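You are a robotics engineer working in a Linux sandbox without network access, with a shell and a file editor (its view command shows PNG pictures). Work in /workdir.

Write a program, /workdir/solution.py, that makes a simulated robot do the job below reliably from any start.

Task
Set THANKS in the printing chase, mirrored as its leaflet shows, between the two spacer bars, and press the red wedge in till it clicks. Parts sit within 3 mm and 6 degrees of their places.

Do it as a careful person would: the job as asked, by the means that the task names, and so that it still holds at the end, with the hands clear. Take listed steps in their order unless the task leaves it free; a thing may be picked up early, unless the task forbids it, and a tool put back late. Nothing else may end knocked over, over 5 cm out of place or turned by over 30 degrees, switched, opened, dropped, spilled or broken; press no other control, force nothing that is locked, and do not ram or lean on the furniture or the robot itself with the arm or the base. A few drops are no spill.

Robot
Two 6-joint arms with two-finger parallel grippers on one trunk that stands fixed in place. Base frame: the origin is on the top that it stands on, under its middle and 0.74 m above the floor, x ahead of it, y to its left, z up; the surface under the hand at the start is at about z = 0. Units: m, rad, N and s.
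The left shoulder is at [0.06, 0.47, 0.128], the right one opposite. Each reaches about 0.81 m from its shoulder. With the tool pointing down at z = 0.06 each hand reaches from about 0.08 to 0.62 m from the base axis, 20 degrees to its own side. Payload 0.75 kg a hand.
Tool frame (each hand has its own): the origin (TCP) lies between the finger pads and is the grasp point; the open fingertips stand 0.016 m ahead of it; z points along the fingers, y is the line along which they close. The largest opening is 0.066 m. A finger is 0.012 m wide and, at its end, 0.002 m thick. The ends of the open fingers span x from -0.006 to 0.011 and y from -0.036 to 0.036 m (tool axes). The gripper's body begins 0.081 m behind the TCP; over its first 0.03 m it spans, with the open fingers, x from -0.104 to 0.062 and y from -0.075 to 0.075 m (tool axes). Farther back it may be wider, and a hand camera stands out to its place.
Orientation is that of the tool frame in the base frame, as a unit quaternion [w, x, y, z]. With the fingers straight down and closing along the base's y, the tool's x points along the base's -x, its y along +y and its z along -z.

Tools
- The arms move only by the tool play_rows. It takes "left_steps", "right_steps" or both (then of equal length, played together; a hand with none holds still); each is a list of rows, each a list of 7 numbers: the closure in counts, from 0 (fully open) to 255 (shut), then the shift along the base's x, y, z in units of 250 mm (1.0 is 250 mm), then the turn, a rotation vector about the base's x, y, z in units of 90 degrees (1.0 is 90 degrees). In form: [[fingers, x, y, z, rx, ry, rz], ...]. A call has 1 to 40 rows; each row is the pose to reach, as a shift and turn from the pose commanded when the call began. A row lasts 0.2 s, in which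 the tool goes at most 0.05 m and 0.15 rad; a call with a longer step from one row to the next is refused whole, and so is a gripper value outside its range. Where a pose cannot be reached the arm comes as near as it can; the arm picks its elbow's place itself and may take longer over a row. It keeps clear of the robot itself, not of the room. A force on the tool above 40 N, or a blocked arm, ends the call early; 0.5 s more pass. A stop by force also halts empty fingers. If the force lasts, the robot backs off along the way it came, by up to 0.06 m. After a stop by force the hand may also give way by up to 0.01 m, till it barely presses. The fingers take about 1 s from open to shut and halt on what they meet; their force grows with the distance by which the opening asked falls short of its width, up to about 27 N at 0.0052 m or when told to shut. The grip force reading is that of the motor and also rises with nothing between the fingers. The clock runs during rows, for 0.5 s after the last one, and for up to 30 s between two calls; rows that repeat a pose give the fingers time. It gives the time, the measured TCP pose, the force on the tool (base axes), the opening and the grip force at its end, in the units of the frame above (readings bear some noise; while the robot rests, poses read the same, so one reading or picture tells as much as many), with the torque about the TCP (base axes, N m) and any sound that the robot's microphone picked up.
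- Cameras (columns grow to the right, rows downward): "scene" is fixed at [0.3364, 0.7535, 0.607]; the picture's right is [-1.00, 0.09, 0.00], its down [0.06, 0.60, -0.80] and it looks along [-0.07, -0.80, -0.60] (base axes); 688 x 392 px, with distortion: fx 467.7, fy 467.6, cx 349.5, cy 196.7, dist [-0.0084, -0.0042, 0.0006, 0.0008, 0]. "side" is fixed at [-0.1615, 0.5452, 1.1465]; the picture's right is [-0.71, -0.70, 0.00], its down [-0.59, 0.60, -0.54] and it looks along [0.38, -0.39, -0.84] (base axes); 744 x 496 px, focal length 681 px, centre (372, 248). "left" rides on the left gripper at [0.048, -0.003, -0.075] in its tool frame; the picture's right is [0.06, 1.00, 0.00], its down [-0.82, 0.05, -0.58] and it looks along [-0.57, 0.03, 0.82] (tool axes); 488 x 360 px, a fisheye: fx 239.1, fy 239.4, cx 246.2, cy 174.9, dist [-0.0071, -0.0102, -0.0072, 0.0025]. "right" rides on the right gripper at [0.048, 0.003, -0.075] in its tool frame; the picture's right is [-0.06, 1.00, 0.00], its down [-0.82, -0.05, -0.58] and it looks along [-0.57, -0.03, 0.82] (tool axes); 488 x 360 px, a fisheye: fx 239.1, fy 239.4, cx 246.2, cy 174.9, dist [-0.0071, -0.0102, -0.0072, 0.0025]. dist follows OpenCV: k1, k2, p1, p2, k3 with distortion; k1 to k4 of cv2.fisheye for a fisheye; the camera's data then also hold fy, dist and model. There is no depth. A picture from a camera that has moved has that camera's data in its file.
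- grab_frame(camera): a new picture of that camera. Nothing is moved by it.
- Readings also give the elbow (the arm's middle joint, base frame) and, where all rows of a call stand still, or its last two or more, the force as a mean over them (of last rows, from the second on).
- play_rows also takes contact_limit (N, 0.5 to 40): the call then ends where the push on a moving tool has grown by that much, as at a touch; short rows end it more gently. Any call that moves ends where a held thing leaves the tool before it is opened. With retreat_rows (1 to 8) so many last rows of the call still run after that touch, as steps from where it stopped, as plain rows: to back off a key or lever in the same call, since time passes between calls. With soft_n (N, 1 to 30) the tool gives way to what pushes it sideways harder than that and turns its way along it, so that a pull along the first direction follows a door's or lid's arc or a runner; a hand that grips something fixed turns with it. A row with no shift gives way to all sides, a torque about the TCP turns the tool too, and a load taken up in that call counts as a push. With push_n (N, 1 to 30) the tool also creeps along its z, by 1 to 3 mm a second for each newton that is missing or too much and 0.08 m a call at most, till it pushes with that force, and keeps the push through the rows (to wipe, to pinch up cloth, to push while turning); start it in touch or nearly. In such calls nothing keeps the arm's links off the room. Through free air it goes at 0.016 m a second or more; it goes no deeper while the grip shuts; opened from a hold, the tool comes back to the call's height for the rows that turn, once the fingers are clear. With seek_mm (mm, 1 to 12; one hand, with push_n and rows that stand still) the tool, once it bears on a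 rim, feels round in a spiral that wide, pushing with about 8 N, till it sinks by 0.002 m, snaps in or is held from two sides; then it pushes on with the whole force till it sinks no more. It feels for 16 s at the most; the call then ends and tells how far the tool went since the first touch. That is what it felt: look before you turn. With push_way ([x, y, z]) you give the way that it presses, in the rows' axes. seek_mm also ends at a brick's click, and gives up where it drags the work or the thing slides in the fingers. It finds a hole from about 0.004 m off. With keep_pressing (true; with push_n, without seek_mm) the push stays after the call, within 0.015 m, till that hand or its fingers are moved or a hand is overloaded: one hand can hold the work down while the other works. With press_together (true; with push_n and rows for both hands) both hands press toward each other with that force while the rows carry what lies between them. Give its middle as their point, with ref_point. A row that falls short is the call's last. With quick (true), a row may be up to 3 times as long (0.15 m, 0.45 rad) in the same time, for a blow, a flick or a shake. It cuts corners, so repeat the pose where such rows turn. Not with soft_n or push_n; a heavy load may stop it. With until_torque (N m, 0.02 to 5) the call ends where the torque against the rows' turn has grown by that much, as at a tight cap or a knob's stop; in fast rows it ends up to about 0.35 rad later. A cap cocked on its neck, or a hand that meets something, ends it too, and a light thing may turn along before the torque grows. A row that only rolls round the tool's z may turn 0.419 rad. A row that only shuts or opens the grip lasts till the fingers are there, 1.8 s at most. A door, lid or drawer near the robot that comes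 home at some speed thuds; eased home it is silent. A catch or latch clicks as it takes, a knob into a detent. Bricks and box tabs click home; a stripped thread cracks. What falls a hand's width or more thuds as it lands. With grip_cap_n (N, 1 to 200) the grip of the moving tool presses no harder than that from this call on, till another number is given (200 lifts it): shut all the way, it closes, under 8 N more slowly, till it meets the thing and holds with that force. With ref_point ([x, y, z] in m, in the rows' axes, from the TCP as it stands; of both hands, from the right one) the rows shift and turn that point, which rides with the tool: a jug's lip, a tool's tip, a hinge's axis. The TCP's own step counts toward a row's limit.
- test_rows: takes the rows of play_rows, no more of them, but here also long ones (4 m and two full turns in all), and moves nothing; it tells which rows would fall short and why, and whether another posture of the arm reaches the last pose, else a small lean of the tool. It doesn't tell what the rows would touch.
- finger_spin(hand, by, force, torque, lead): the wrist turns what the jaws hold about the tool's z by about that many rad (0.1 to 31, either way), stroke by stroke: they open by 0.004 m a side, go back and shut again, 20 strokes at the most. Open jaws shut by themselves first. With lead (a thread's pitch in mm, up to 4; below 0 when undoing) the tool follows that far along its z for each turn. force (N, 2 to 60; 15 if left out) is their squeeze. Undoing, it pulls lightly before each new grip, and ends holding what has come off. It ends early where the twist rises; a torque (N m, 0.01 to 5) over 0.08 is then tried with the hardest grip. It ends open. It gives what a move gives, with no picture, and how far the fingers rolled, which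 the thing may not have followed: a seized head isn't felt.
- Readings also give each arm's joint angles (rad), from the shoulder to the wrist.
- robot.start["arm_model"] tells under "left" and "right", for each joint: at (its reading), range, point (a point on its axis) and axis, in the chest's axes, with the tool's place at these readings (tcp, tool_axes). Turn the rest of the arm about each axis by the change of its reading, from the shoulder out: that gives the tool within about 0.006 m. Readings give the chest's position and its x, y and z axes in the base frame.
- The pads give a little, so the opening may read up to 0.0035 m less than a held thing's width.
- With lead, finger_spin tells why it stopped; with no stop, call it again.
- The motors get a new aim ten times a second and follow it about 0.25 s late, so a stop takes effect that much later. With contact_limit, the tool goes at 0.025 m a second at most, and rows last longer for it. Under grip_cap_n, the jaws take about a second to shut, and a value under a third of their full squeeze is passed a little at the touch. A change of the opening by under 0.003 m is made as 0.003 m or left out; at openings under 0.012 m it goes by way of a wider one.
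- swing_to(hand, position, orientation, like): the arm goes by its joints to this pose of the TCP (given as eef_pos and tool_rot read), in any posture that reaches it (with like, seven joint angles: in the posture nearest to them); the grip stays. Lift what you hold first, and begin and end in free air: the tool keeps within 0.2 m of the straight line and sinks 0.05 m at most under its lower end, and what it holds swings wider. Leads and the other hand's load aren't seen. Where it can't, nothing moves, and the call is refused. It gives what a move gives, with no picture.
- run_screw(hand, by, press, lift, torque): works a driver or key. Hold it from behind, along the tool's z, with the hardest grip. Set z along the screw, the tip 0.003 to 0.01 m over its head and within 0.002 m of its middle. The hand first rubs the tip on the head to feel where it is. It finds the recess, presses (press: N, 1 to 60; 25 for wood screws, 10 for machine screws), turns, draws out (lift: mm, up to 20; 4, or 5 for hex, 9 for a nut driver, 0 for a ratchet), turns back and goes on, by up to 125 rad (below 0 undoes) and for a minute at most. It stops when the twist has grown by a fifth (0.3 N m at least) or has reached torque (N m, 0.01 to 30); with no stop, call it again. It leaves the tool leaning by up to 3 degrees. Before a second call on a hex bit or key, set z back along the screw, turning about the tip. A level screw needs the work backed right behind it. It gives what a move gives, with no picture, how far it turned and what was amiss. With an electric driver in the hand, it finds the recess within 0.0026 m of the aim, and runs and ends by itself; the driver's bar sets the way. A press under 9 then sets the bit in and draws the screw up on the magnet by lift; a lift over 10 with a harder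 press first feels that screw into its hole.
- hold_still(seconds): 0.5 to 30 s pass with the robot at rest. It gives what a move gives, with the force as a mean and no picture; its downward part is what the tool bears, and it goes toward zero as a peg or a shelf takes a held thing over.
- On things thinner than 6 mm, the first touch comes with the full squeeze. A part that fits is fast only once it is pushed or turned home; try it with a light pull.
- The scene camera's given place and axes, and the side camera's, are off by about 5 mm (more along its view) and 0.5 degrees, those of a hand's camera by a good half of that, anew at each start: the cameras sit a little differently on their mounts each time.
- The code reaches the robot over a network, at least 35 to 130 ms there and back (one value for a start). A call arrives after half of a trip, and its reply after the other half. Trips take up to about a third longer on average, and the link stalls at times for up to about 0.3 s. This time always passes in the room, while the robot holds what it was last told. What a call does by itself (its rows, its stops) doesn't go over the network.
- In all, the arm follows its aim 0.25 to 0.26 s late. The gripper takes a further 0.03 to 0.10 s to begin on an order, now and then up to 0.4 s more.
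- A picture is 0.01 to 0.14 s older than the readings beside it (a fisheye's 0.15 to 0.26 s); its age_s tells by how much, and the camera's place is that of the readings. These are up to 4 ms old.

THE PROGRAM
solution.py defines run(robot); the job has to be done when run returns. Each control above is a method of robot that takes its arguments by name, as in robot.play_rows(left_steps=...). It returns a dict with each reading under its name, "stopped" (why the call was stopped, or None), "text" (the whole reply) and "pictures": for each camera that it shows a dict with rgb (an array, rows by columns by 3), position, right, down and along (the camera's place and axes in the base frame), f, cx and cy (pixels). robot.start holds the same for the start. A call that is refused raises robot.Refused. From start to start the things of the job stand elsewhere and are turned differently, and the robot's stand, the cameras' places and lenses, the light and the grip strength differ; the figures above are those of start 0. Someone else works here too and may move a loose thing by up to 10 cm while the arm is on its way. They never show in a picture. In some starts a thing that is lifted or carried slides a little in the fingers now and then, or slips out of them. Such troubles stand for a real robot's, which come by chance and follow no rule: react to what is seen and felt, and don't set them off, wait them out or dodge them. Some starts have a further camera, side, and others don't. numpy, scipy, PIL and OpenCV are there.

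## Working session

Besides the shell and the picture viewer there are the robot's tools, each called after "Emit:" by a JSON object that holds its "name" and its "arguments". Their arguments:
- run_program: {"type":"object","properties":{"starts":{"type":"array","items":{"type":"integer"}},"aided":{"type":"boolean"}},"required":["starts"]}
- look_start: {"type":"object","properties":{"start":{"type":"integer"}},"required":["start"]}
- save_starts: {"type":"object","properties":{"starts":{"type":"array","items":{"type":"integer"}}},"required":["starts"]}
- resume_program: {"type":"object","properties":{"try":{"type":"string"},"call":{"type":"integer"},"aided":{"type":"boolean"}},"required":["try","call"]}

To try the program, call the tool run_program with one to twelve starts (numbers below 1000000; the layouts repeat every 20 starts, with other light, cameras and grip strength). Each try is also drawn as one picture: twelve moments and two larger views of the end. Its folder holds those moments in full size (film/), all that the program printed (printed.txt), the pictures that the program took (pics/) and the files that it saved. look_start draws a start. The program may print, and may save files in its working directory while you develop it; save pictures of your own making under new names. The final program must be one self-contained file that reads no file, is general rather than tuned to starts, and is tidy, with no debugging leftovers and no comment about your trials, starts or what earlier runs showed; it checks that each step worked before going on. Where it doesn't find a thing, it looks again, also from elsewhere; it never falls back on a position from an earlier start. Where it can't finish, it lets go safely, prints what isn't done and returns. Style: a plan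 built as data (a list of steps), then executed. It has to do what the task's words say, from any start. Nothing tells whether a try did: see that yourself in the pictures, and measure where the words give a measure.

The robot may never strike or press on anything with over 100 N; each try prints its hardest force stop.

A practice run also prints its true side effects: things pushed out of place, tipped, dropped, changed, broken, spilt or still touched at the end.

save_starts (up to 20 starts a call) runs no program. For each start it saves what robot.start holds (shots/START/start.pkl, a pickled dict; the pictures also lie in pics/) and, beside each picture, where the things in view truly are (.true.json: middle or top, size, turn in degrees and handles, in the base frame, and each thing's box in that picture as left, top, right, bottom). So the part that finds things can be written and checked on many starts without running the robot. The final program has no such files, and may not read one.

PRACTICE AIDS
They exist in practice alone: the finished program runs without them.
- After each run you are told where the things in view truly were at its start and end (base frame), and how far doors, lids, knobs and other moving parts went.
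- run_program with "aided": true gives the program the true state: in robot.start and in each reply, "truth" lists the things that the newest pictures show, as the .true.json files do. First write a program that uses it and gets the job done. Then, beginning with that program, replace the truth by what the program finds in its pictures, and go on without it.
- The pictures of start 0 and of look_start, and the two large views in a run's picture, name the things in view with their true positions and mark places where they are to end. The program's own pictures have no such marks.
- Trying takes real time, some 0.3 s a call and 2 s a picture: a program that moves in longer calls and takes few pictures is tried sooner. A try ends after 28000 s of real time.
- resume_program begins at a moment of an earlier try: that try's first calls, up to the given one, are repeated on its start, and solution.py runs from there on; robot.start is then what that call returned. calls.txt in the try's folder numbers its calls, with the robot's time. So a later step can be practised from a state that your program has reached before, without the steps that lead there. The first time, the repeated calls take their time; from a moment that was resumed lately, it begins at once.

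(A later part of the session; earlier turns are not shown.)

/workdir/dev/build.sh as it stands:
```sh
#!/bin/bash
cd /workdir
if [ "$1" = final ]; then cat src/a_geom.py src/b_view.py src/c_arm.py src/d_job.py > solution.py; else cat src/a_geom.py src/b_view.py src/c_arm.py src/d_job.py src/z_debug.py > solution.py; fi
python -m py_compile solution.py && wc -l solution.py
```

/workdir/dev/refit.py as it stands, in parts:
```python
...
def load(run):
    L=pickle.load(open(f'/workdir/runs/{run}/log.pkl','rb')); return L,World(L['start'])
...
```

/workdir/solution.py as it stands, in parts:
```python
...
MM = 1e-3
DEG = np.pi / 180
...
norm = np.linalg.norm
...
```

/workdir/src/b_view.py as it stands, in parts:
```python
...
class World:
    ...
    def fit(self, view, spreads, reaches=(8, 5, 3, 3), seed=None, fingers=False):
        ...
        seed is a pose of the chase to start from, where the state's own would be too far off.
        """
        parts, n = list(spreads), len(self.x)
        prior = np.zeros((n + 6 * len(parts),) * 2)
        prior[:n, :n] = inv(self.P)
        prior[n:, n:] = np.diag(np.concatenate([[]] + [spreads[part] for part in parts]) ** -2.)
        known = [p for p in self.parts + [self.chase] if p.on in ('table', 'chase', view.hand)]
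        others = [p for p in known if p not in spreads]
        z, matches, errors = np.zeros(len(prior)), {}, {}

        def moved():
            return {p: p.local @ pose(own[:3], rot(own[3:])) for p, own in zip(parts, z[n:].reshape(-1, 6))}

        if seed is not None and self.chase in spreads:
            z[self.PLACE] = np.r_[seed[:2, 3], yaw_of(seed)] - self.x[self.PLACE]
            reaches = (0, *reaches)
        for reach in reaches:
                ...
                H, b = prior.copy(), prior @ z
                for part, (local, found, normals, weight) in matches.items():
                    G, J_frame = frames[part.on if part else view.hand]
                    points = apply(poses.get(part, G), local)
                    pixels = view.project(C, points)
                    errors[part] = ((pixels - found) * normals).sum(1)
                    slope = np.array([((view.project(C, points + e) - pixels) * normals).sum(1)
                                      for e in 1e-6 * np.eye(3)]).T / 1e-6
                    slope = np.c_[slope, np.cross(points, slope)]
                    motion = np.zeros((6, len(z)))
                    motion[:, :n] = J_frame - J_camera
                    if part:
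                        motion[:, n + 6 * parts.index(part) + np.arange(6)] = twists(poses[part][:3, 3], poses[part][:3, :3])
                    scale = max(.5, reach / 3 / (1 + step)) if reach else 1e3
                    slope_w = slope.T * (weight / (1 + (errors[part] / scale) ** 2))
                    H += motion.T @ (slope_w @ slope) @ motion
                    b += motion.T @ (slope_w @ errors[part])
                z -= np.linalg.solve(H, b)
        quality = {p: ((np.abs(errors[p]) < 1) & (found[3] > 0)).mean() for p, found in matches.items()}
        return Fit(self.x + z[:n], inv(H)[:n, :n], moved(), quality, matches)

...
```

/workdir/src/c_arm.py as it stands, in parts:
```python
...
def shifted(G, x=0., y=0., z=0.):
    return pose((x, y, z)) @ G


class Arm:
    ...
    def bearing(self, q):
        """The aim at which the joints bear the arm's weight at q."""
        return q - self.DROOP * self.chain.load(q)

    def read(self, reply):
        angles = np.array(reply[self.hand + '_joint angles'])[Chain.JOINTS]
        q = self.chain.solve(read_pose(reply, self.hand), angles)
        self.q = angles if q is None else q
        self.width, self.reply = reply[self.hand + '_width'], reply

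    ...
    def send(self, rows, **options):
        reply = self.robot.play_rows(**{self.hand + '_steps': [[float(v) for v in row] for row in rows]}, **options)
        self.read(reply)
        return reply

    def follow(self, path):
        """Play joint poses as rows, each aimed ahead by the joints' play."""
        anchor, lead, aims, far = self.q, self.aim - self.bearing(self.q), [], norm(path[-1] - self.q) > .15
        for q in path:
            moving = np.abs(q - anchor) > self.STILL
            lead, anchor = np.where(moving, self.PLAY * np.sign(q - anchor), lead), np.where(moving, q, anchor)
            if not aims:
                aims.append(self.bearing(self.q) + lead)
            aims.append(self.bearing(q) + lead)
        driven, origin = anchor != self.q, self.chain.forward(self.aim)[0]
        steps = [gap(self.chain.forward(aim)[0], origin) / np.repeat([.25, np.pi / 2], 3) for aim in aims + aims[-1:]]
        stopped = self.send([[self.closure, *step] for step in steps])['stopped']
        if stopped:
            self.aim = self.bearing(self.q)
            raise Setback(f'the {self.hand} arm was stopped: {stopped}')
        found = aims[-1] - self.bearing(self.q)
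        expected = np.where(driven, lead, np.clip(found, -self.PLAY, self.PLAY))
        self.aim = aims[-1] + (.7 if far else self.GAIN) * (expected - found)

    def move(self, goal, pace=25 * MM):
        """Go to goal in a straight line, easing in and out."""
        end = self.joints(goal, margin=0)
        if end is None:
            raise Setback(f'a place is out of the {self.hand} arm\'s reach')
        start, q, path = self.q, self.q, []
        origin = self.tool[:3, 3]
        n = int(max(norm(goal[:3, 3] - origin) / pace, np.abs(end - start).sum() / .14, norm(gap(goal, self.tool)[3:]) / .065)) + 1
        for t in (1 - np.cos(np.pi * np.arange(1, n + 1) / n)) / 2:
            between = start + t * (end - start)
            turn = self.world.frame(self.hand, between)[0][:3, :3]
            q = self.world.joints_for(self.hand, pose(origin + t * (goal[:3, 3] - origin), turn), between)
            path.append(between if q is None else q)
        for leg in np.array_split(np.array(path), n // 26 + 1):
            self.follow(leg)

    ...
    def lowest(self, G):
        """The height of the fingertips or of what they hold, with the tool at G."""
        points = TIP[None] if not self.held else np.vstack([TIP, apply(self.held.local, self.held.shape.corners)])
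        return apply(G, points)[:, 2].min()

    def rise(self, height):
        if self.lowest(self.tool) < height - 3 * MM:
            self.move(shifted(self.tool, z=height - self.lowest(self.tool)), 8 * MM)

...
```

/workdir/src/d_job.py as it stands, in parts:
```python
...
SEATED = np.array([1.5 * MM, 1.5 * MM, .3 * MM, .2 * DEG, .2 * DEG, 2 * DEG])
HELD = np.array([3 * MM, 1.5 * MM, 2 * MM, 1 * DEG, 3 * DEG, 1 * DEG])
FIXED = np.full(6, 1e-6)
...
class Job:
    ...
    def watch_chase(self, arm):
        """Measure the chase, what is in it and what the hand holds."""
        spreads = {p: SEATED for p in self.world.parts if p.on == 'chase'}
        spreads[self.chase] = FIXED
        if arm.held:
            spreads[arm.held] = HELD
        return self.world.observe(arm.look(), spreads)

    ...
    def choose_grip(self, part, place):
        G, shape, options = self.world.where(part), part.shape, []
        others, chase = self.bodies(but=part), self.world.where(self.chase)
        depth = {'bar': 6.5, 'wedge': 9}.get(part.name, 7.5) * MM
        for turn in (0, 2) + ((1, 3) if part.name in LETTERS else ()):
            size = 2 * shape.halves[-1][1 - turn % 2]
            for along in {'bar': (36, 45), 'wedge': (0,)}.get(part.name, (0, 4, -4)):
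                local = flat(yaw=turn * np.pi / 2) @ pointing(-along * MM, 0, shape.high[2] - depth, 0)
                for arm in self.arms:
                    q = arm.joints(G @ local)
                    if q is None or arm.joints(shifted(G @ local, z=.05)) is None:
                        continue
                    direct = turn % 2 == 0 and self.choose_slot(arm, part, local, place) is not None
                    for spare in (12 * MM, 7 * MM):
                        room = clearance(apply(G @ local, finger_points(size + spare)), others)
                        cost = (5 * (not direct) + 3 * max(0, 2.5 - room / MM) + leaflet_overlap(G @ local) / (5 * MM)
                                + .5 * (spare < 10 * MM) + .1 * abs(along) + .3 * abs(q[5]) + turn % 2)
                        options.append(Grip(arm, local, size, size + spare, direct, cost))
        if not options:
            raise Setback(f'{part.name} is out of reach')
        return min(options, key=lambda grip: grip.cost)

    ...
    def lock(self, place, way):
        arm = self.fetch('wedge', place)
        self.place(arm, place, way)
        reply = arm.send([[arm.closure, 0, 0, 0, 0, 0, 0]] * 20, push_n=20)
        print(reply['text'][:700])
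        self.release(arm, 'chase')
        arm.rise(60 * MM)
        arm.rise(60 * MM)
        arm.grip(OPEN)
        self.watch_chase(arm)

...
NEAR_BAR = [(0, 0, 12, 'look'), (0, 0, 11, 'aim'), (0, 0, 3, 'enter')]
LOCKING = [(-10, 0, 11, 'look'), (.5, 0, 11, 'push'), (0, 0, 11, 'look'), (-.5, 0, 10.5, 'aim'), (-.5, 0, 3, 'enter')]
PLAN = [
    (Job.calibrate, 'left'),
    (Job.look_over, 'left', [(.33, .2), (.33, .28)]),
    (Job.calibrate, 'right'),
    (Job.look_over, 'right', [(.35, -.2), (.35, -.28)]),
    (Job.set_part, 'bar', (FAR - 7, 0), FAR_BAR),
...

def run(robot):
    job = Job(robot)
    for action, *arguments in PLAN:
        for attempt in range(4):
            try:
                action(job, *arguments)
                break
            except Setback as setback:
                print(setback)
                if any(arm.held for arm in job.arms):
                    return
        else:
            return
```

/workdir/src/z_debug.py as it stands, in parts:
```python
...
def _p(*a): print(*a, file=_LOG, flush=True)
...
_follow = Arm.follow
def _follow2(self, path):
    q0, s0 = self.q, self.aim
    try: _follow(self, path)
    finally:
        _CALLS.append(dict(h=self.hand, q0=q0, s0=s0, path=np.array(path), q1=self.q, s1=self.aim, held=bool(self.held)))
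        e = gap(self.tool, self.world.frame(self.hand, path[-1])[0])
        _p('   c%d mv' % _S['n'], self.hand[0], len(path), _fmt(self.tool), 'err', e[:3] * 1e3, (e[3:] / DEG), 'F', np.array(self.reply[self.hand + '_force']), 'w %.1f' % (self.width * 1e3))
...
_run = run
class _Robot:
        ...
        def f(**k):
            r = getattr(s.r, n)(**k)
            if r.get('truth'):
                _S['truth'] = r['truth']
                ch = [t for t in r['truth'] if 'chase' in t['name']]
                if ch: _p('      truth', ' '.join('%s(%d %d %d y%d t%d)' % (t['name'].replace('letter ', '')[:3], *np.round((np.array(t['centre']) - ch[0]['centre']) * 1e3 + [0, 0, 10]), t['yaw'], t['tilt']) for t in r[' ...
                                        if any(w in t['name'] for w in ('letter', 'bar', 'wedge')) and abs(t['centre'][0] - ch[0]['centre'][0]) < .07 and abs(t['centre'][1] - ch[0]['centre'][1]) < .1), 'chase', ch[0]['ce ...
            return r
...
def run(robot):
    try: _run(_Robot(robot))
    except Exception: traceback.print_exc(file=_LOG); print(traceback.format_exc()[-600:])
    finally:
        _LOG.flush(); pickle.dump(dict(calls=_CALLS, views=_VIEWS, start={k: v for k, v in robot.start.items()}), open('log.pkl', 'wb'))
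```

View /workdir/tmp/a.png

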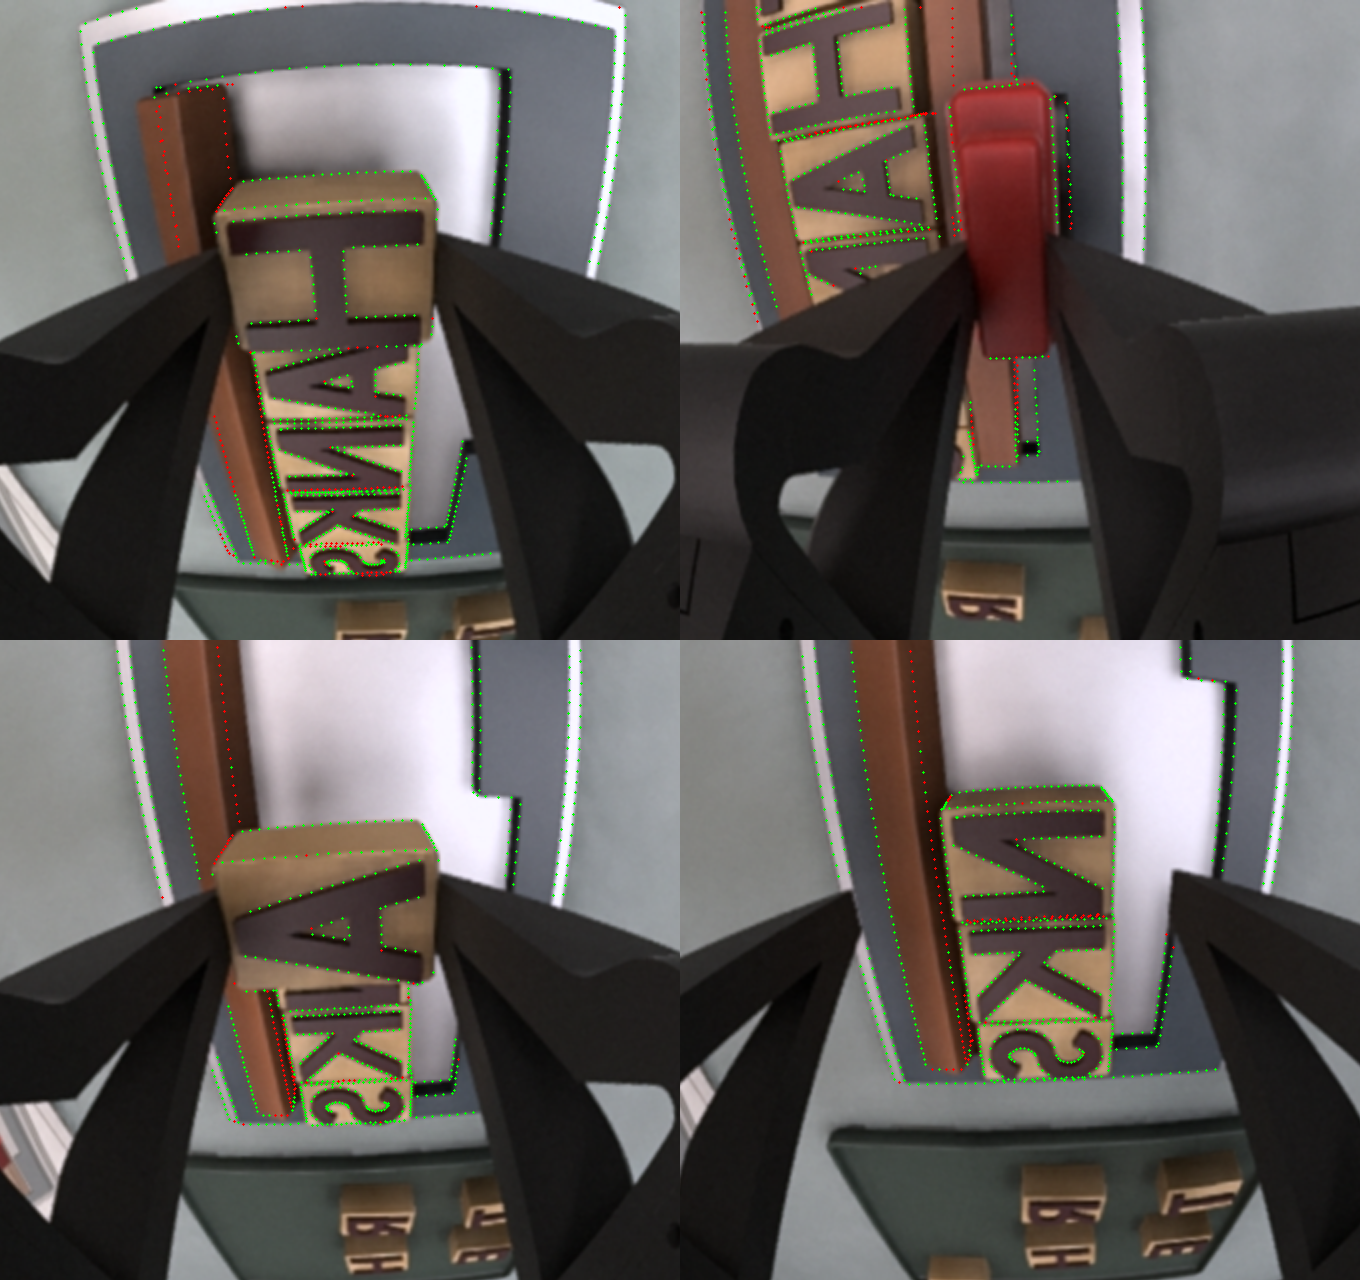

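```bash
cd /workdir; python - <<'E'
s=open('src/b_view.py').read()
s=s.replace("""        quality = {p: ((np.abs(errors[p]) < 1) & (found[3] > 0)).mean() for p, found in matches.items()}
""","""        quality = {p: ((np.abs(errors[p]) < slack[p]) & (found[3] > 0)).mean() for p, found in matches.items()}
""")
s=s.replace("z, matches, errors = np.zeros(len(prior)), {}, {}","z, matches, errors, slack = np.zeros(len(prior)), {}, {}, {}")
s=s.replace("""                    slope = np.c_[slope, np.cross(points, slope)]
""","""                    slack[part] = np.maximum(1, .7 * MM * norm(slope, axis=1))
                    slope = np.c_[slope, np.cross(points, slope)]
""")
open('src/b_view.py','w').write(s)

s=open('src/c_arm.py').read()
s=s.replace("def follow(self, path):","def follow(self, path, touching=False):")
s=s.replace("""        self.aim = aims[-1] + (.7 if far else self.GAIN) * (expected - found)
""","""        touching = touching or self.pressing()
        self.aim = aims[-1] + (0 if touching else .7 if far else self.GAIN) * (expected - found)

    def pressing(self):
        return self.reply[self.hand + '_force'][2] > 5.5
""")
s=s.replace("def move(self, goal, pace=25 * MM):","def move(self, goal, pace=25 * MM, touching=False):")
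s=s.replace("self.follow(leg)","self.follow(leg, touching)")
s=s.replace("""        if self.lowest(self.tool) < height - 3 * MM:
            self.move(shifted(self.tool, z=height - self.lowest(self.tool)), 8 * MM)""","""        goal = shifted(self.tool, z=height - self.lowest(self.tool))
        for _ in range(3):
            if self.lowest(self.tool) < height - 4 * MM:
                self.move(goal, 8 * MM)""")
open('src/c_arm.py','w').write(s)

s=open('src/d_job.py').read()
s=s.replace("'wedge': 9}","'wedge': 7.5}")
s=s.replace("HELD = np.array([3 * MM, 1.5 * MM, 2 * MM, 1 * DEG, 3 * DEG, 1 * DEG])","HELD = np.array([2 * MM, 1.5 * MM, 1.2 * MM, .7 * DEG, .7 * DEG, 1 * DEG])")
s=s.replace("""        reply = arm.send([[arm.closure, 0, 0, 0, 0, 0, 0]] * 20, push_n=20)
        print(reply['text'][:700])""","""        reply = arm.send([[arm.closure, 0, 0, 0, 0, 0, 0]] * 10, push_n=25, seek_mm=3)
        arm.aim = arm.bearing(arm.q)
        print([l for l in reply['text'].splitlines() if not l.startswith(('left', 'right', 'chest'))])
        self.watch_chase(arm)""")
s=s.replace(", (-.5, 0, 3, 'enter')]","]")
open('src/d_job.py','w').write(s)

s=open('src/z_debug.py').read()
s=s.replace("def _follow2(self, path):","def _follow2(self, path, *a):").replace("try: _follow(self, path)","try: _follow(self, path, *a)")
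s=s.replace("def run(robot):\n    try: _run(_Robot(robot))","""_STATES = []; _RESUME = None
def _save(job, label):
    w = job.world
    _STATES.append(dict(call=_S['n'], label=label, x=w.x.copy(), P=w.P.copy(), last_q=dict(w.last_q), parts=[{k: v for k, v in vars(p).items() if k != 'shape'} for p in w.parts + [w.chase]],
                        arms=[dict(closure=a.closure, aim=a.aim, q=a.q, width=a.width, held=w.parts.index(a.held) if a.held else None) for a in job.arms]))
def _stepper(k, f):
    def g(job, *a):
        _save(job, k); _p('>> step', k, f.__name__, a[:1], 'call', _S['n']); return f(job, *a)
    g.__name__ = f.__name__
    return g
PLAN[:] = [(_stepper(k, s[0]), *s[1:]) for k, s in enumerate(PLAN)]
_jinit = Job.__init__
def _jinit2(self, robot):
    if not _RESUME: return _jinit(self, robot)
    start, st = _RESUME; robot.start = start; _jinit(self, robot); w = self.world; _S['n'] = st['call']
    w.x, w.P, w.last_q = st['x'], st['P'], st['last_q']
    for p, d in zip(w.parts + [w.chase], st['parts']): vars(p).update(d)
    for a, d in zip(self.arms, st['arms']): vars(a).update(d); a.held = None if d['held'] is None else w.parts[d['held']]
    del PLAN[:st['label']]
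Job.__init__ = _jinit2
def run(robot):
    robot = _Robot(robot)
    try: _run(robot)""")
s=s.replace("dict(calls=_CALLS,","dict(states=_STATES, calls=_CALLS,")
open('src/z_debug.py','w').write(s)
E
cat > dev/resume.py <<'E'
# resume.py RUN STEP : build solution.py that goes on from that step; prints the call number
import sys,pickle,base64,os
L=pickle.load(open(f'/workdir/runs/{sys.argv[1]}/log.pkl','rb')); st=[s for s in L['states'] if s['label']==int(sys.argv[2])][int(sys.argv[3]) if len(sys.argv)>3 else 0]
start={k:v for k,v in L['start'].items() if k not in('truth','text')}
start['pictures']={h:{k:v for k,v in p.items() if k!='rgb'} for h,p in start['pictures'].items()}
os.system('/workdir/dev/build.sh')
open('/workdir/solution.py','a').write('\nimport base64\n_RESUME = pickle.loads(base64.b64decode(%r))\n'%base64.b64encode(pickle.dumps((start,st))))
print('call',st['call'])
E
python dev/refit.py wedge-held 015_start19 015_start1;dev/build.sh
```

```text
bar-chase 50 q [0.382 0.585 0.848] tilt [0.218 0.407] z 11.2 ['start19:60b', 'start19:82b', 'start19:51b', 'start19:53b']
bar-held 8 q [0.882 0.885 0.952] tilt [0.897 2.727] z 24.2 ['start19:72b', 'start1:64b', 'start1:22b', 'start19:73b']
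bar-table 15 q [0.742 0.895 1.   ] tilt [0.13  0.318] z 3.6 ['start19:18b', 'start1:18b', 'start1:20b', 'start19:19b']
chase-chase 83 q [0.645 0.827 0.924] tilt [0. 0.] z 0.0 ['start19:81c', 'start1:65c', 'start19:73c', 'start1:5c']
letter-chase 142 q [0.591 0.814 0.901] tilt [0.129 0.322] z 11.7 ['start19:67H', 'start1:44N', 'start1:65S', 'start19:73S']
letter-held 29 q [0.783 0.828 0.902] tilt [0.562 3.124] z 28.2 ['start1:32K', 'start1:40N', 'start1:39N', 'start19:67T']
letter-table 68 q [0.189 0.871 0.975] tilt [0.05  0.397] z 4.4 ['start1:35N', 'start1:47H', 'start1:36R', 'start19:55H']
wedge-held 3 q [0.833 0.855 0.94 ] tilt [2.195 7.803] z 43.5 ['start19:80w', 'start19:82w', 'start19:81w']
wedge-table 7 q [0.987 0.995 1.   ] tilt [0.139 0.409] z 3.1 ['start19:79w', 'start19:19w', 'start19:75w', 'start19:76w']
1187 solution.py
```

Emit:
{"name": "run_program", "arguments": {"starts": [19,3], "aided": true}}

```text
start 19: the program ran to its end; ended at 442 s after 234 calls; force stops 0; side effects: none; picture: runs/016_start19/film.png
truly, at the start (base frame, m): letter s block middle [0.34, 0.221, 0.016], turned -92.0 degrees; letter k block middle [0.269, 0.221, 0.016], turned -87.0 degrees; letter n block middle [0.411, 0.16, 0.016], turned -92.0 degrees; letter a block middle [0.411, 0.221, 0.016], turned -88.0 degrees; letter h block middle [0.34, 0.16, 0.016], turned -87.0 degrees; letter t block middle [0.269, 0.099, 0.016], turned -88.0 degrees; spacer bar middle [0.345, -0.283, 0.012], turned -2.0 degrees; spacer bar middle [0.343, -0.329, 0.012], turned -2.0 degrees; locking wedge middle [0.341, -0.377, 0.021], turned -2.0 degrees; letter r block middle [0.34, 0.099, 0.016], turned -94.0 degrees; letter e block middle [0.269, 0.16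, 0.016], turned -94.0 degrees; printing chase middle [0.34, -0.09, 0.01], turned -90.0 degrees; type tray middle [0.34, 0.16, 0.006], turned -90.0 degrees; spacer tray middle [0.343, -0.331, 0.006], turned -92.0 degrees; type leaflet middle [0.613, -0.12, 0.133], turned -89.0 degrees
truly, at the end (base frame, m): letter s block middle [0.348, -0.016, 0.024], turned -90.0 degrees; letter k block middle [0.349, -0.045, 0.024], turned -89.0 degrees; letter n block middle [0.348, -0.076, 0.024], turned -90.0 degrees; letter a block middle [0.139, 0.07, 0.012], turned -89.0 degrees; letter h block middle [0.34, 0.16, 0.016], turned -87.0 degrees; letter t block middle [0.269, 0.099, 0.016], turned -88.0 degrees; spacer bar middle [0.376, -0.09, 0.02], turned 89.0 degrees; spacer bar middle [0.343, -0.329, 0.012], turned -2.0 degrees; locking wedge middle [0.341, -0.377, 0.021], turned -2.0 degrees; printing chase middle [0.34, -0.09, 0.01], turned -90.0 degrees; letter r block middle [0.34, 0.099, 0.016], turned -94.0 degrees; letter e block middle [0.269, 0.16, 0.016], turned -94.0 degrees; type tray middle [0.34, 0.16, 0.006], turned -90.0 degrees; spacer tray middle [0.343, -0.331, 0.006], turned -92.0 degrees; type leaflet middle [0.613, -0.12, 0.133], turned -89.0 degrees
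A has moved
^^^^^^^^^^^^^^^^^^^^^^^^^^^^^^^^^^^^^^^
  File "solution.py", line 1119, in _send2
    r = _send(self, rows, **o); _S['n'] += 1
  File "solution.py", line 663, in send
    reply = self.robot.play_rows(**{self.hand + '_steps': [[float(v) for v in row] for row in rows]}, **options)
  File "solution.py", line 1154, in f
    r = getattr(s.r, n)(**k)
           ~~~~~~~~~~~~^^
Refused: row 1 steps farther than a row can; nothing moved

start 3: the program ran to its end; ended at 585 s after 324 calls; force stops 0; side effects: none; picture: runs/016_start3/film.png
truly, at the start (base frame, m): letter s block middle [0.432, 0.138, 0.012], turned 179.0 degrees; letter k block middle [0.253, 0.311, 0.016], turned -85.0 degrees; letter n block middle [0.412, 0.22, 0.016], turned 138.0 degrees; letter a block middle [0.348, 0.317, 0.016], turned 106.0 degrees; letter h block middle [0.413, 0.317, 0.016], turned -21.0 degrees; letter t block middle [0.269, 0.199, 0.016], turned -88.0 degrees; spacer bar middle [0.326, -0.158, 0.012], turned -7.0 degrees; spacer bar middle [0.32, -0.204, 0.012], turned -7.0 degrees; locking wedge middle [0.315, -0.252, 0.021], turned -7.0 degrees; letter r block middle [0.34, 0.199, 0.016], turned -94.0 degrees; printing chase middle [0.34, 0.01, 0.01], turned -90.0 degrees; letter e block middle [0.269, 0.26, 0.016], turned -94.0 degrees; type tray middle [0.34, 0.26, 0.006], turned -90.0 degrees; spacer tray middle [0.32, -0.206, 0.006], turned -97.0 degrees; type leaflet middle [0.6, -0.024, 0.133], turned -93.0 degrees; truffle tray middle [0.607, -0.106, 0.566], turned -90.0 degrees
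truly, at the end (base frame, m): letter s block middle [0.351, 0.084, 0.024], turned 90.0 degrees; letter k block middle [0.351, 0.056, 0.024], turned -90.0 degrees; letter n block middle [0.351, 0.025, 0.024], turned 90.0 degrees; letter a block middle [0.351, -0.004, 0.024], turned -90.0 degrees; letter h block middle [0.351, -0.034, 0.024], turned 90.0 degrees; letter t block middle [0.351, -0.062, 0.024], turned -90.0 degrees; spacer bar middle [0.378, 0.011, 0.02], turned 90.0 degrees; spacer bar middle [0.324, 0.011, 0.02], turned 90.0 degrees; locking wedge middle [0.306, 0.01, 0.029], turned 90.0 degrees; letter e block middle [0.269, 0.26, 0.016], turned -94.0 degrees; folded cream t-shirt middle [0.305, -0.455, 0.031], turned -89.0 degrees; type tray middle [0.34, 0.261, 0.006], turned -90.0 degrees; folded cream t-shirt middle [0.315, -0.451, 0.01], turned -91.0 degrees; letter r block middle [0.34, 0.199, 0.016], turned -94.0 degrees; spacer tray middle [0.32, -0.206, 0.006], turned -97.0 degrees; printing chase middle [0.34, 0.01, 0.01], turned -90.0 degrees
['time_s: 570.1', 'the right tool went since the first touch: [-0.0011, -0.0013, -0.0011]', 'heard: snap', 'stopped in row 10 (right hand): it sank and bears again, or is held from two sides; the commanded pose is now the measured one']
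```

```bash
cd /workdir; wc -l src/*.py; cat dev/build.sh; cat src/a_geom.py
```

```text
  250 src/a_geom.py
  344 src/b_view.py
  159 src/c_arm.py
  341 src/d_job.py
   93 src/z_debug.py
 1187 total
#!/bin/bash
cd /workdir
if [ "$1" = final ]; then cat src/a_geom.py src/b_view.py src/c_arm.py src/d_job.py > solution.py; else cat src/a_geom.py src/b_view.py src/c_arm.py src/d_job.py src/z_debug.py > solution.py; fi
python -m py_compile solution.py && wc -l solution.py
"""Set THANKS, mirrored, in the printing chase between two bars and lock it with the wedge.

The hand cameras track edge models of the chase and the parts.  Every picture also
refines a model of each arm's own errors, so the arms are steered in true coordinates.
"""
import collections
import functools

import cv2
import numpy as np
from scipy.spatial.transform import Rotation

MM = 1e-3
DEG = np.pi / 180
inv = np.linalg.inv
norm = np.linalg.norm


# ---------------------------------------------------------------- geometry

def rot(vector):
    return cv2.Rodrigues(np.asarray(vector, float))[0]


def rotvec(matrix):
    return Rotation.from_matrix(matrix[:3, :3]).as_rotvec()


def pose(place=(0, 0, 0), turn=np.eye(3)):
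    G = np.eye(4)
    G[:3, :3], G[:3, 3] = turn, place
    return G


def flat(x=0., y=0., z=0., yaw=0.):
    return pose((x, y, z), rot((0, 0, yaw)))


def yaw_of(G):
    return np.arctan2(G[1, 0], G[0, 0])


def wrap(angle):
    return (angle + np.pi) % (2 * np.pi) - np.pi


def apply(G, points):
    return np.asarray(points) @ G[:3, :3].T + G[:3, 3]


def nudged(G, step):
    """G shifted by step[:3] and turned about its own origin by step[3:], in outer axes."""
    return pose(G[:3, 3] + step[:3], rot(step[3:]) @ G[:3, :3])


def gap(A, B):
    """The step that takes pose B to pose A."""
    return np.r_[A[:3, 3] - B[:3, 3], rotvec(A[:3, :3] @ B[:3, :3].T)]


def twists(point, axes=np.eye(3)):
    """Columns: the motions of shifting along the axes and of turning about them at point."""
    return np.block([[axes, np.cross(point, axes.T).T], [np.zeros((3, 3)), axes]])


# ---------------------------------------------------------------- shapes (sizes in mm)

COLOURS = {  # (upper faces, side faces)
    'bed': ((205, 205, 205), (110, 110, 110)),
    'frame': ((85, 98, 112), (25, 28, 32)),
    'wood': ((215, 175, 120), (110, 80, 40)),
    'bar': ((175, 110, 75), (80, 40, 20)),
    'wedge': ((150, 35, 35), (150, 35, 35)),
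}
TABLE_COLOUR, INK_COLOUR = (160, 165, 165), (85, 65, 75)
CUBE = np.array([(x, y, z) for x in (-1, 1) for y in (-1, 1) for z in (-1, 1)])
FLOOR = 3 * MM  # loose parts stand between the table's top and a tray's floor
STROKE, CAP, BLOCK_TOP, GLYPH_TOP = 5.8, 17.2, 21., 23.


def line(x0, y0, x1, y1):
    return np.linspace((x0, y0), (x1, y1), int(np.hypot(x1 - x0, y1 - y0) / 2) + 2)


def arc(x, y, radius, start, end):
    a = np.linspace(start, end, int(abs(end - start) / 15)) * DEG
    return np.c_[x + radius * np.cos(a), y + radius * np.sin(a)]


GLYPHS = {  # block width and the strokes' middle lines, as they show on the block
    'T': (24.8, [line(-10.2, 14.3, 10.2, 14.3), line(0, 14, 0, -18)]),
    'H': (31.2, [line(-10.8, -18, -10.8, 18), line(10.8, -18, 10.8, 18), line(-10, 0, 10, 0)]),
    'A': (27.9, [line(0, 19, 9.9, -19), line(0, 19, -9.9, -19), line(-6, -6.5, 6, -6.5)]),
    'N': (29.8, [line(-10, -18, -10, 18), line(10, -18, 10, 18), line(-11.2, -19, 11.2, 19)]),
    'K': (32.3, [line(11.4, -18, 11.4, 18), line(-13.3, 20, 10, -2.2), line(-12.8, -20, 2.7, 2.5)]),
    'S': (23.7, [arc(0, 7.2, 7.05, 155, -92), arc(0, -7.2, 7.05, -25, -272)]),
    'R': (26.3, [line(8.3, -18, 8.3, 18), line(8, 14.3, -1, 14.3), arc(-.7, 6.7, 7.6, 88, 272),
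                 line(8, -.9, -1, -.9), line(-8.9, -19, -.5, -2)]),
    'E': (22.0, [line(6.1, -18, 6.1, 18), line(6, 14.3, -9, 14.3), line(6, -14.3, -9, -14.3),
                 line(6, 0, -5.8, 0)]),
}


class Shape:
    """Boxes (x0, x1, y0, y1, z0, z1, colour), raised strokes, and points along their edges."""

    def __init__(self, boxes, strokes=(), spacing=2.5, radius=0.):
        ends = np.array([box[:6] for box in boxes], float).reshape(-1, 3, 2) * MM
        self.middles, self.halves = ends.mean(2), (ends[..., 1] - ends[..., 0]) / 2
        self.colours = np.array([COLOURS[box[6]] for box in boxes], float)
        self.low, self.high = ends[..., 0].min(0), ends[..., 1].max(0)
        self.corners = (self.low + self.high) / 2 + (self.high - self.low) / 2 * CUBE
        self.radius = radius * MM
        points, ways, outs = [], [], []
        for middle, half in zip(self.middles, self.halves):
            for axis in range(3):
                n = int(2 * half[axis] / MM / spacing + .3)
                for side in ((1, 1), (1, -1), (-1, 1), (-1, -1)):
                    way, out = np.eye(3)[axis], np.roll((0, *side), axis)
                    along = ((np.arange(n) + .5) / n * 2 - 1) * (half[axis] - self.radius)
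                    points.append(middle + out * half + along[:, None] * way)
                    ways.append(np.tile(way, (n, 1)))
                    outs.append(np.tile(out, (n, 1)))
        on_boxes = sum(map(len, points))
        self.ink = np.zeros((500, 500), np.uint8)  # ten pixels to the millimetre
        sides = []
        for path in strokes:
            way = np.gradient(path, axis=0)
            out = (way / norm(way, axis=1)[:, None])[:, ::-1] * (1, -1)
            pair = [(path + s * out * STROKE / 2, s * out) for s in (1, -1)]
            outline = np.vstack([pair[0][0], pair[1][0][::-1]])
            cv2.fillPoly(self.ink, [np.round(outline * 10 + 250).astype(np.int32)], 1)
            sides += [(edge[1:-1], out[1:-1]) for edge, out in pair]
        self.ink[np.abs(np.arange(500) - 250) > CAP * 10] = 0
        for edge, out in sides:
            keep = ~self.inked(edge + .5 * out) & ~self.inked(edge + 1.5 * out) & self.inked(edge - out)
            edge, out, zero = edge[keep], out[keep], np.zeros(keep.sum())
            points.append(np.c_[edge, zero + GLYPH_TOP] * MM)
            ways.append(np.c_[-out[:, 1], out[:, 0], zero])
            outs.append(np.c_[out, zero])
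        self.points, self.ways, self.outs = np.vstack(points), np.vstack(ways), np.vstack(outs)
        self.raised = np.arange(len(self.points)) >= on_boxes

    def outline(self, eye):
        """The edge points as they show from eye: on sharp boxes, and with the edges rounded."""
        facing = self.outs * (eye - self.points)
        sharp = self.points.copy()
        sharp[self.raised & (facing.sum(1) > 0), 2] = BLOCK_TOP * MM
        grazed = self.outs * (np.abs(facing).sum(1, keepdims=True) - np.abs(facing))
        grazed /= norm(grazed, axis=1, keepdims=True) + 1e-12
        return sharp, sharp + self.radius * (grazed - self.outs) * ~self.raised[:, None]

    def inked(self, xy):
        at = np.clip(np.round(xy * 10 + 250).astype(int), 0, 499)
        return self.ink[at[..., 1], at[..., 0]] > 0


BED, RIM = 12., 20.                                   # heights of the chase's bed and frame
FAR, NEAR, NOTCH, SIDE = 45.4, -32.2, -44.5, 86.2     # its inner walls
CHASE = Shape([(-66.3, 66.3, -107.5, 107.5, 0, BED, 'bed'),
               (FAR, 59.1, -100, 100, BED, RIM, 'frame'),
               (-58.4, FAR, SIDE, 100, BED, RIM, 'frame'),
               (-58.4, FAR, -100, -SIDE, BED, RIM, 'frame'),
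               (-58.4, NEAR, 30.8, SIDE, BED, RIM, 'frame'),
               (-58.4, NEAR, -SIDE, -30.8, BED, RIM, 'frame'),
               (-58.4, NOTCH, -30.8, 30.8, BED, RIM, 'frame')], spacing=3.5)
BAR = Shape([(-84.5, 84.5, -7, 7, 0, 16, 'bar')], radius=1)
WEDGE = Shape([(-30, 30, -10, 10, 0, 22, 'wedge'), (-22, 22, -7, 7, 18, 34, 'wedge')], spacing=2, radius=2.5)
LETTERS = {name: Shape([(-width / 2, width / 2, -20, 20, 0, BLOCK_TOP, 'wood')], strokes, 2, 1.3)
           for name, (width, strokes) in GLYPHS.items()}

# A finger in the tool's axes, y counted outward from its pad: two edges, and its outline.
FINGER_EDGES = np.array([[(-2.2, .35, 13.4), (-10.56, 2.63, -10)],
                         [(15.95, 17.73, -20), (9.21, 2.8, 14)]]) * MM
FINGER_OUTLINE = np.array([(-60, 7, -70), (-26, 6.5, -52), (-1.2, 0, 17), (8.8, 0, 17), (8.8, 2, 17),
                           (20, 26, -38), (25, 32, -40), (25, 90, -40), (0, 90, -75)]) * MM


def cast(bodies, origin, rays):
    """Depth and expected colour of what each ray meets among bodies, given as (shape, pose)."""
    depth, colour = np.full(len(rays), 9.), np.full((len(rays), 3), np.nan)
    for shape, G in bodies:
        to = apply(G, (shape.low + shape.high) / 2) - origin
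        near = np.nonzero(to @ to - (rays @ to) ** 2 < (norm(shape.high - shape.low) * .55) ** 2)[0]
        local = rays[near] @ G[:3, :3]
        local[np.abs(local) < 1e-9] = 1e-9
        start, up = (origin - G[:3, 3]) @ G[:3, :3], np.abs(G[2, :3]).argmax()
        for middle, half, (top, side) in zip(shape.middles, shape.halves, shape.colours):
            mid, span = (middle - start) / local, half / np.abs(local)
            t = (mid - span).max(1)
            hit = (t < (mid + span).min(1)) & (t > 0) & (t < depth[near])
            depth[near[hit]] = t[hit]
            colour[near[hit]] = np.where(((mid - span)[hit].argmax(1) == up)[:, None], top, side)
    return depth, colour


class Chain:
    """An arm's six joints, as its readings describe it."""
    JOINTS = [0, 1, 3, 4, 5, 6]

    def __init__(self, start, hand):
        model, chest = start['arm_model'][hand], np.array(start['chest position'])
        axes = np.array(start['chest axes']).T
        self.zero = np.array(model['at'])[self.JOINTS]
        self.range = np.array(model['range'])[self.JOINTS]
        self.points = np.array(model['point'])[self.JOINTS] @ axes.T + chest
        self.axes = np.array(model['axis'])[self.JOINTS] @ axes.T
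        self.axes /= norm(self.axes, axis=1)[:, None]
        self.home = pose(axes @ model['tcp'] + chest, rot(rotvec(axes @ np.array(model['tool_axes']).T)))

    def forward(self, q):
        """The tool's pose, and each joint's place and axis."""
        G, points, axes = np.eye(4), [], []
        for point, axis, angle in zip(self.points, self.axes, q - self.zero):
            points.append(apply(G, point))
            axes.append(G[:3, :3] @ axis)
            R = rot(axis * angle)
            G = G @ pose(point - R @ point, R)
        return G @ self.home, np.array(points), np.array(axes)

    def solve(self, goal, q):
        """Joint angles near q that put the tool at goal, or None."""
        for _ in range(40):
            G, points, axes = self.forward(q)
            error = gap(goal, G)
            if np.abs(error).max() < 1e-6:
                return q
            J = np.vstack([np.cross(axes, G[:3, 3] - points).T, axes.T])
            step = np.linalg.solve(J.T @ J + 1e-7 * np.eye(6), J.T @ error)
            q = q + step * min(1, .3 / np.abs(step).max())
        return None

    def load(self, q):
        """The torque of the arm's own weight on each joint."""
        G, points, axes = self.forward(q)
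        masses = (((points[1] + points[2]) / 2, .8, 1), ((points[2] + points[4]) / 2, .7, 3),
                  (points[4] + .08 * G[:3, 2], .9, 5))
        return sum(9.81 * kg * (np.cross(at - points, (0, 0, -1)) * axes).sum(1) * (np.arange(6) <= last)
                   for at, kg, last in masses)


def read_pose(reading, hand):
    w, x, y, z = reading[hand + '_tool_rot']
    return pose(reading[hand + '_eef_pos'], Rotation.from_quat((x, y, z, w)).as_matrix())


def camera_pose(picture):
    return pose(picture['position'], rot(rotvec(np.array([picture['right'], picture['down'], picture['along']]).T)))
```

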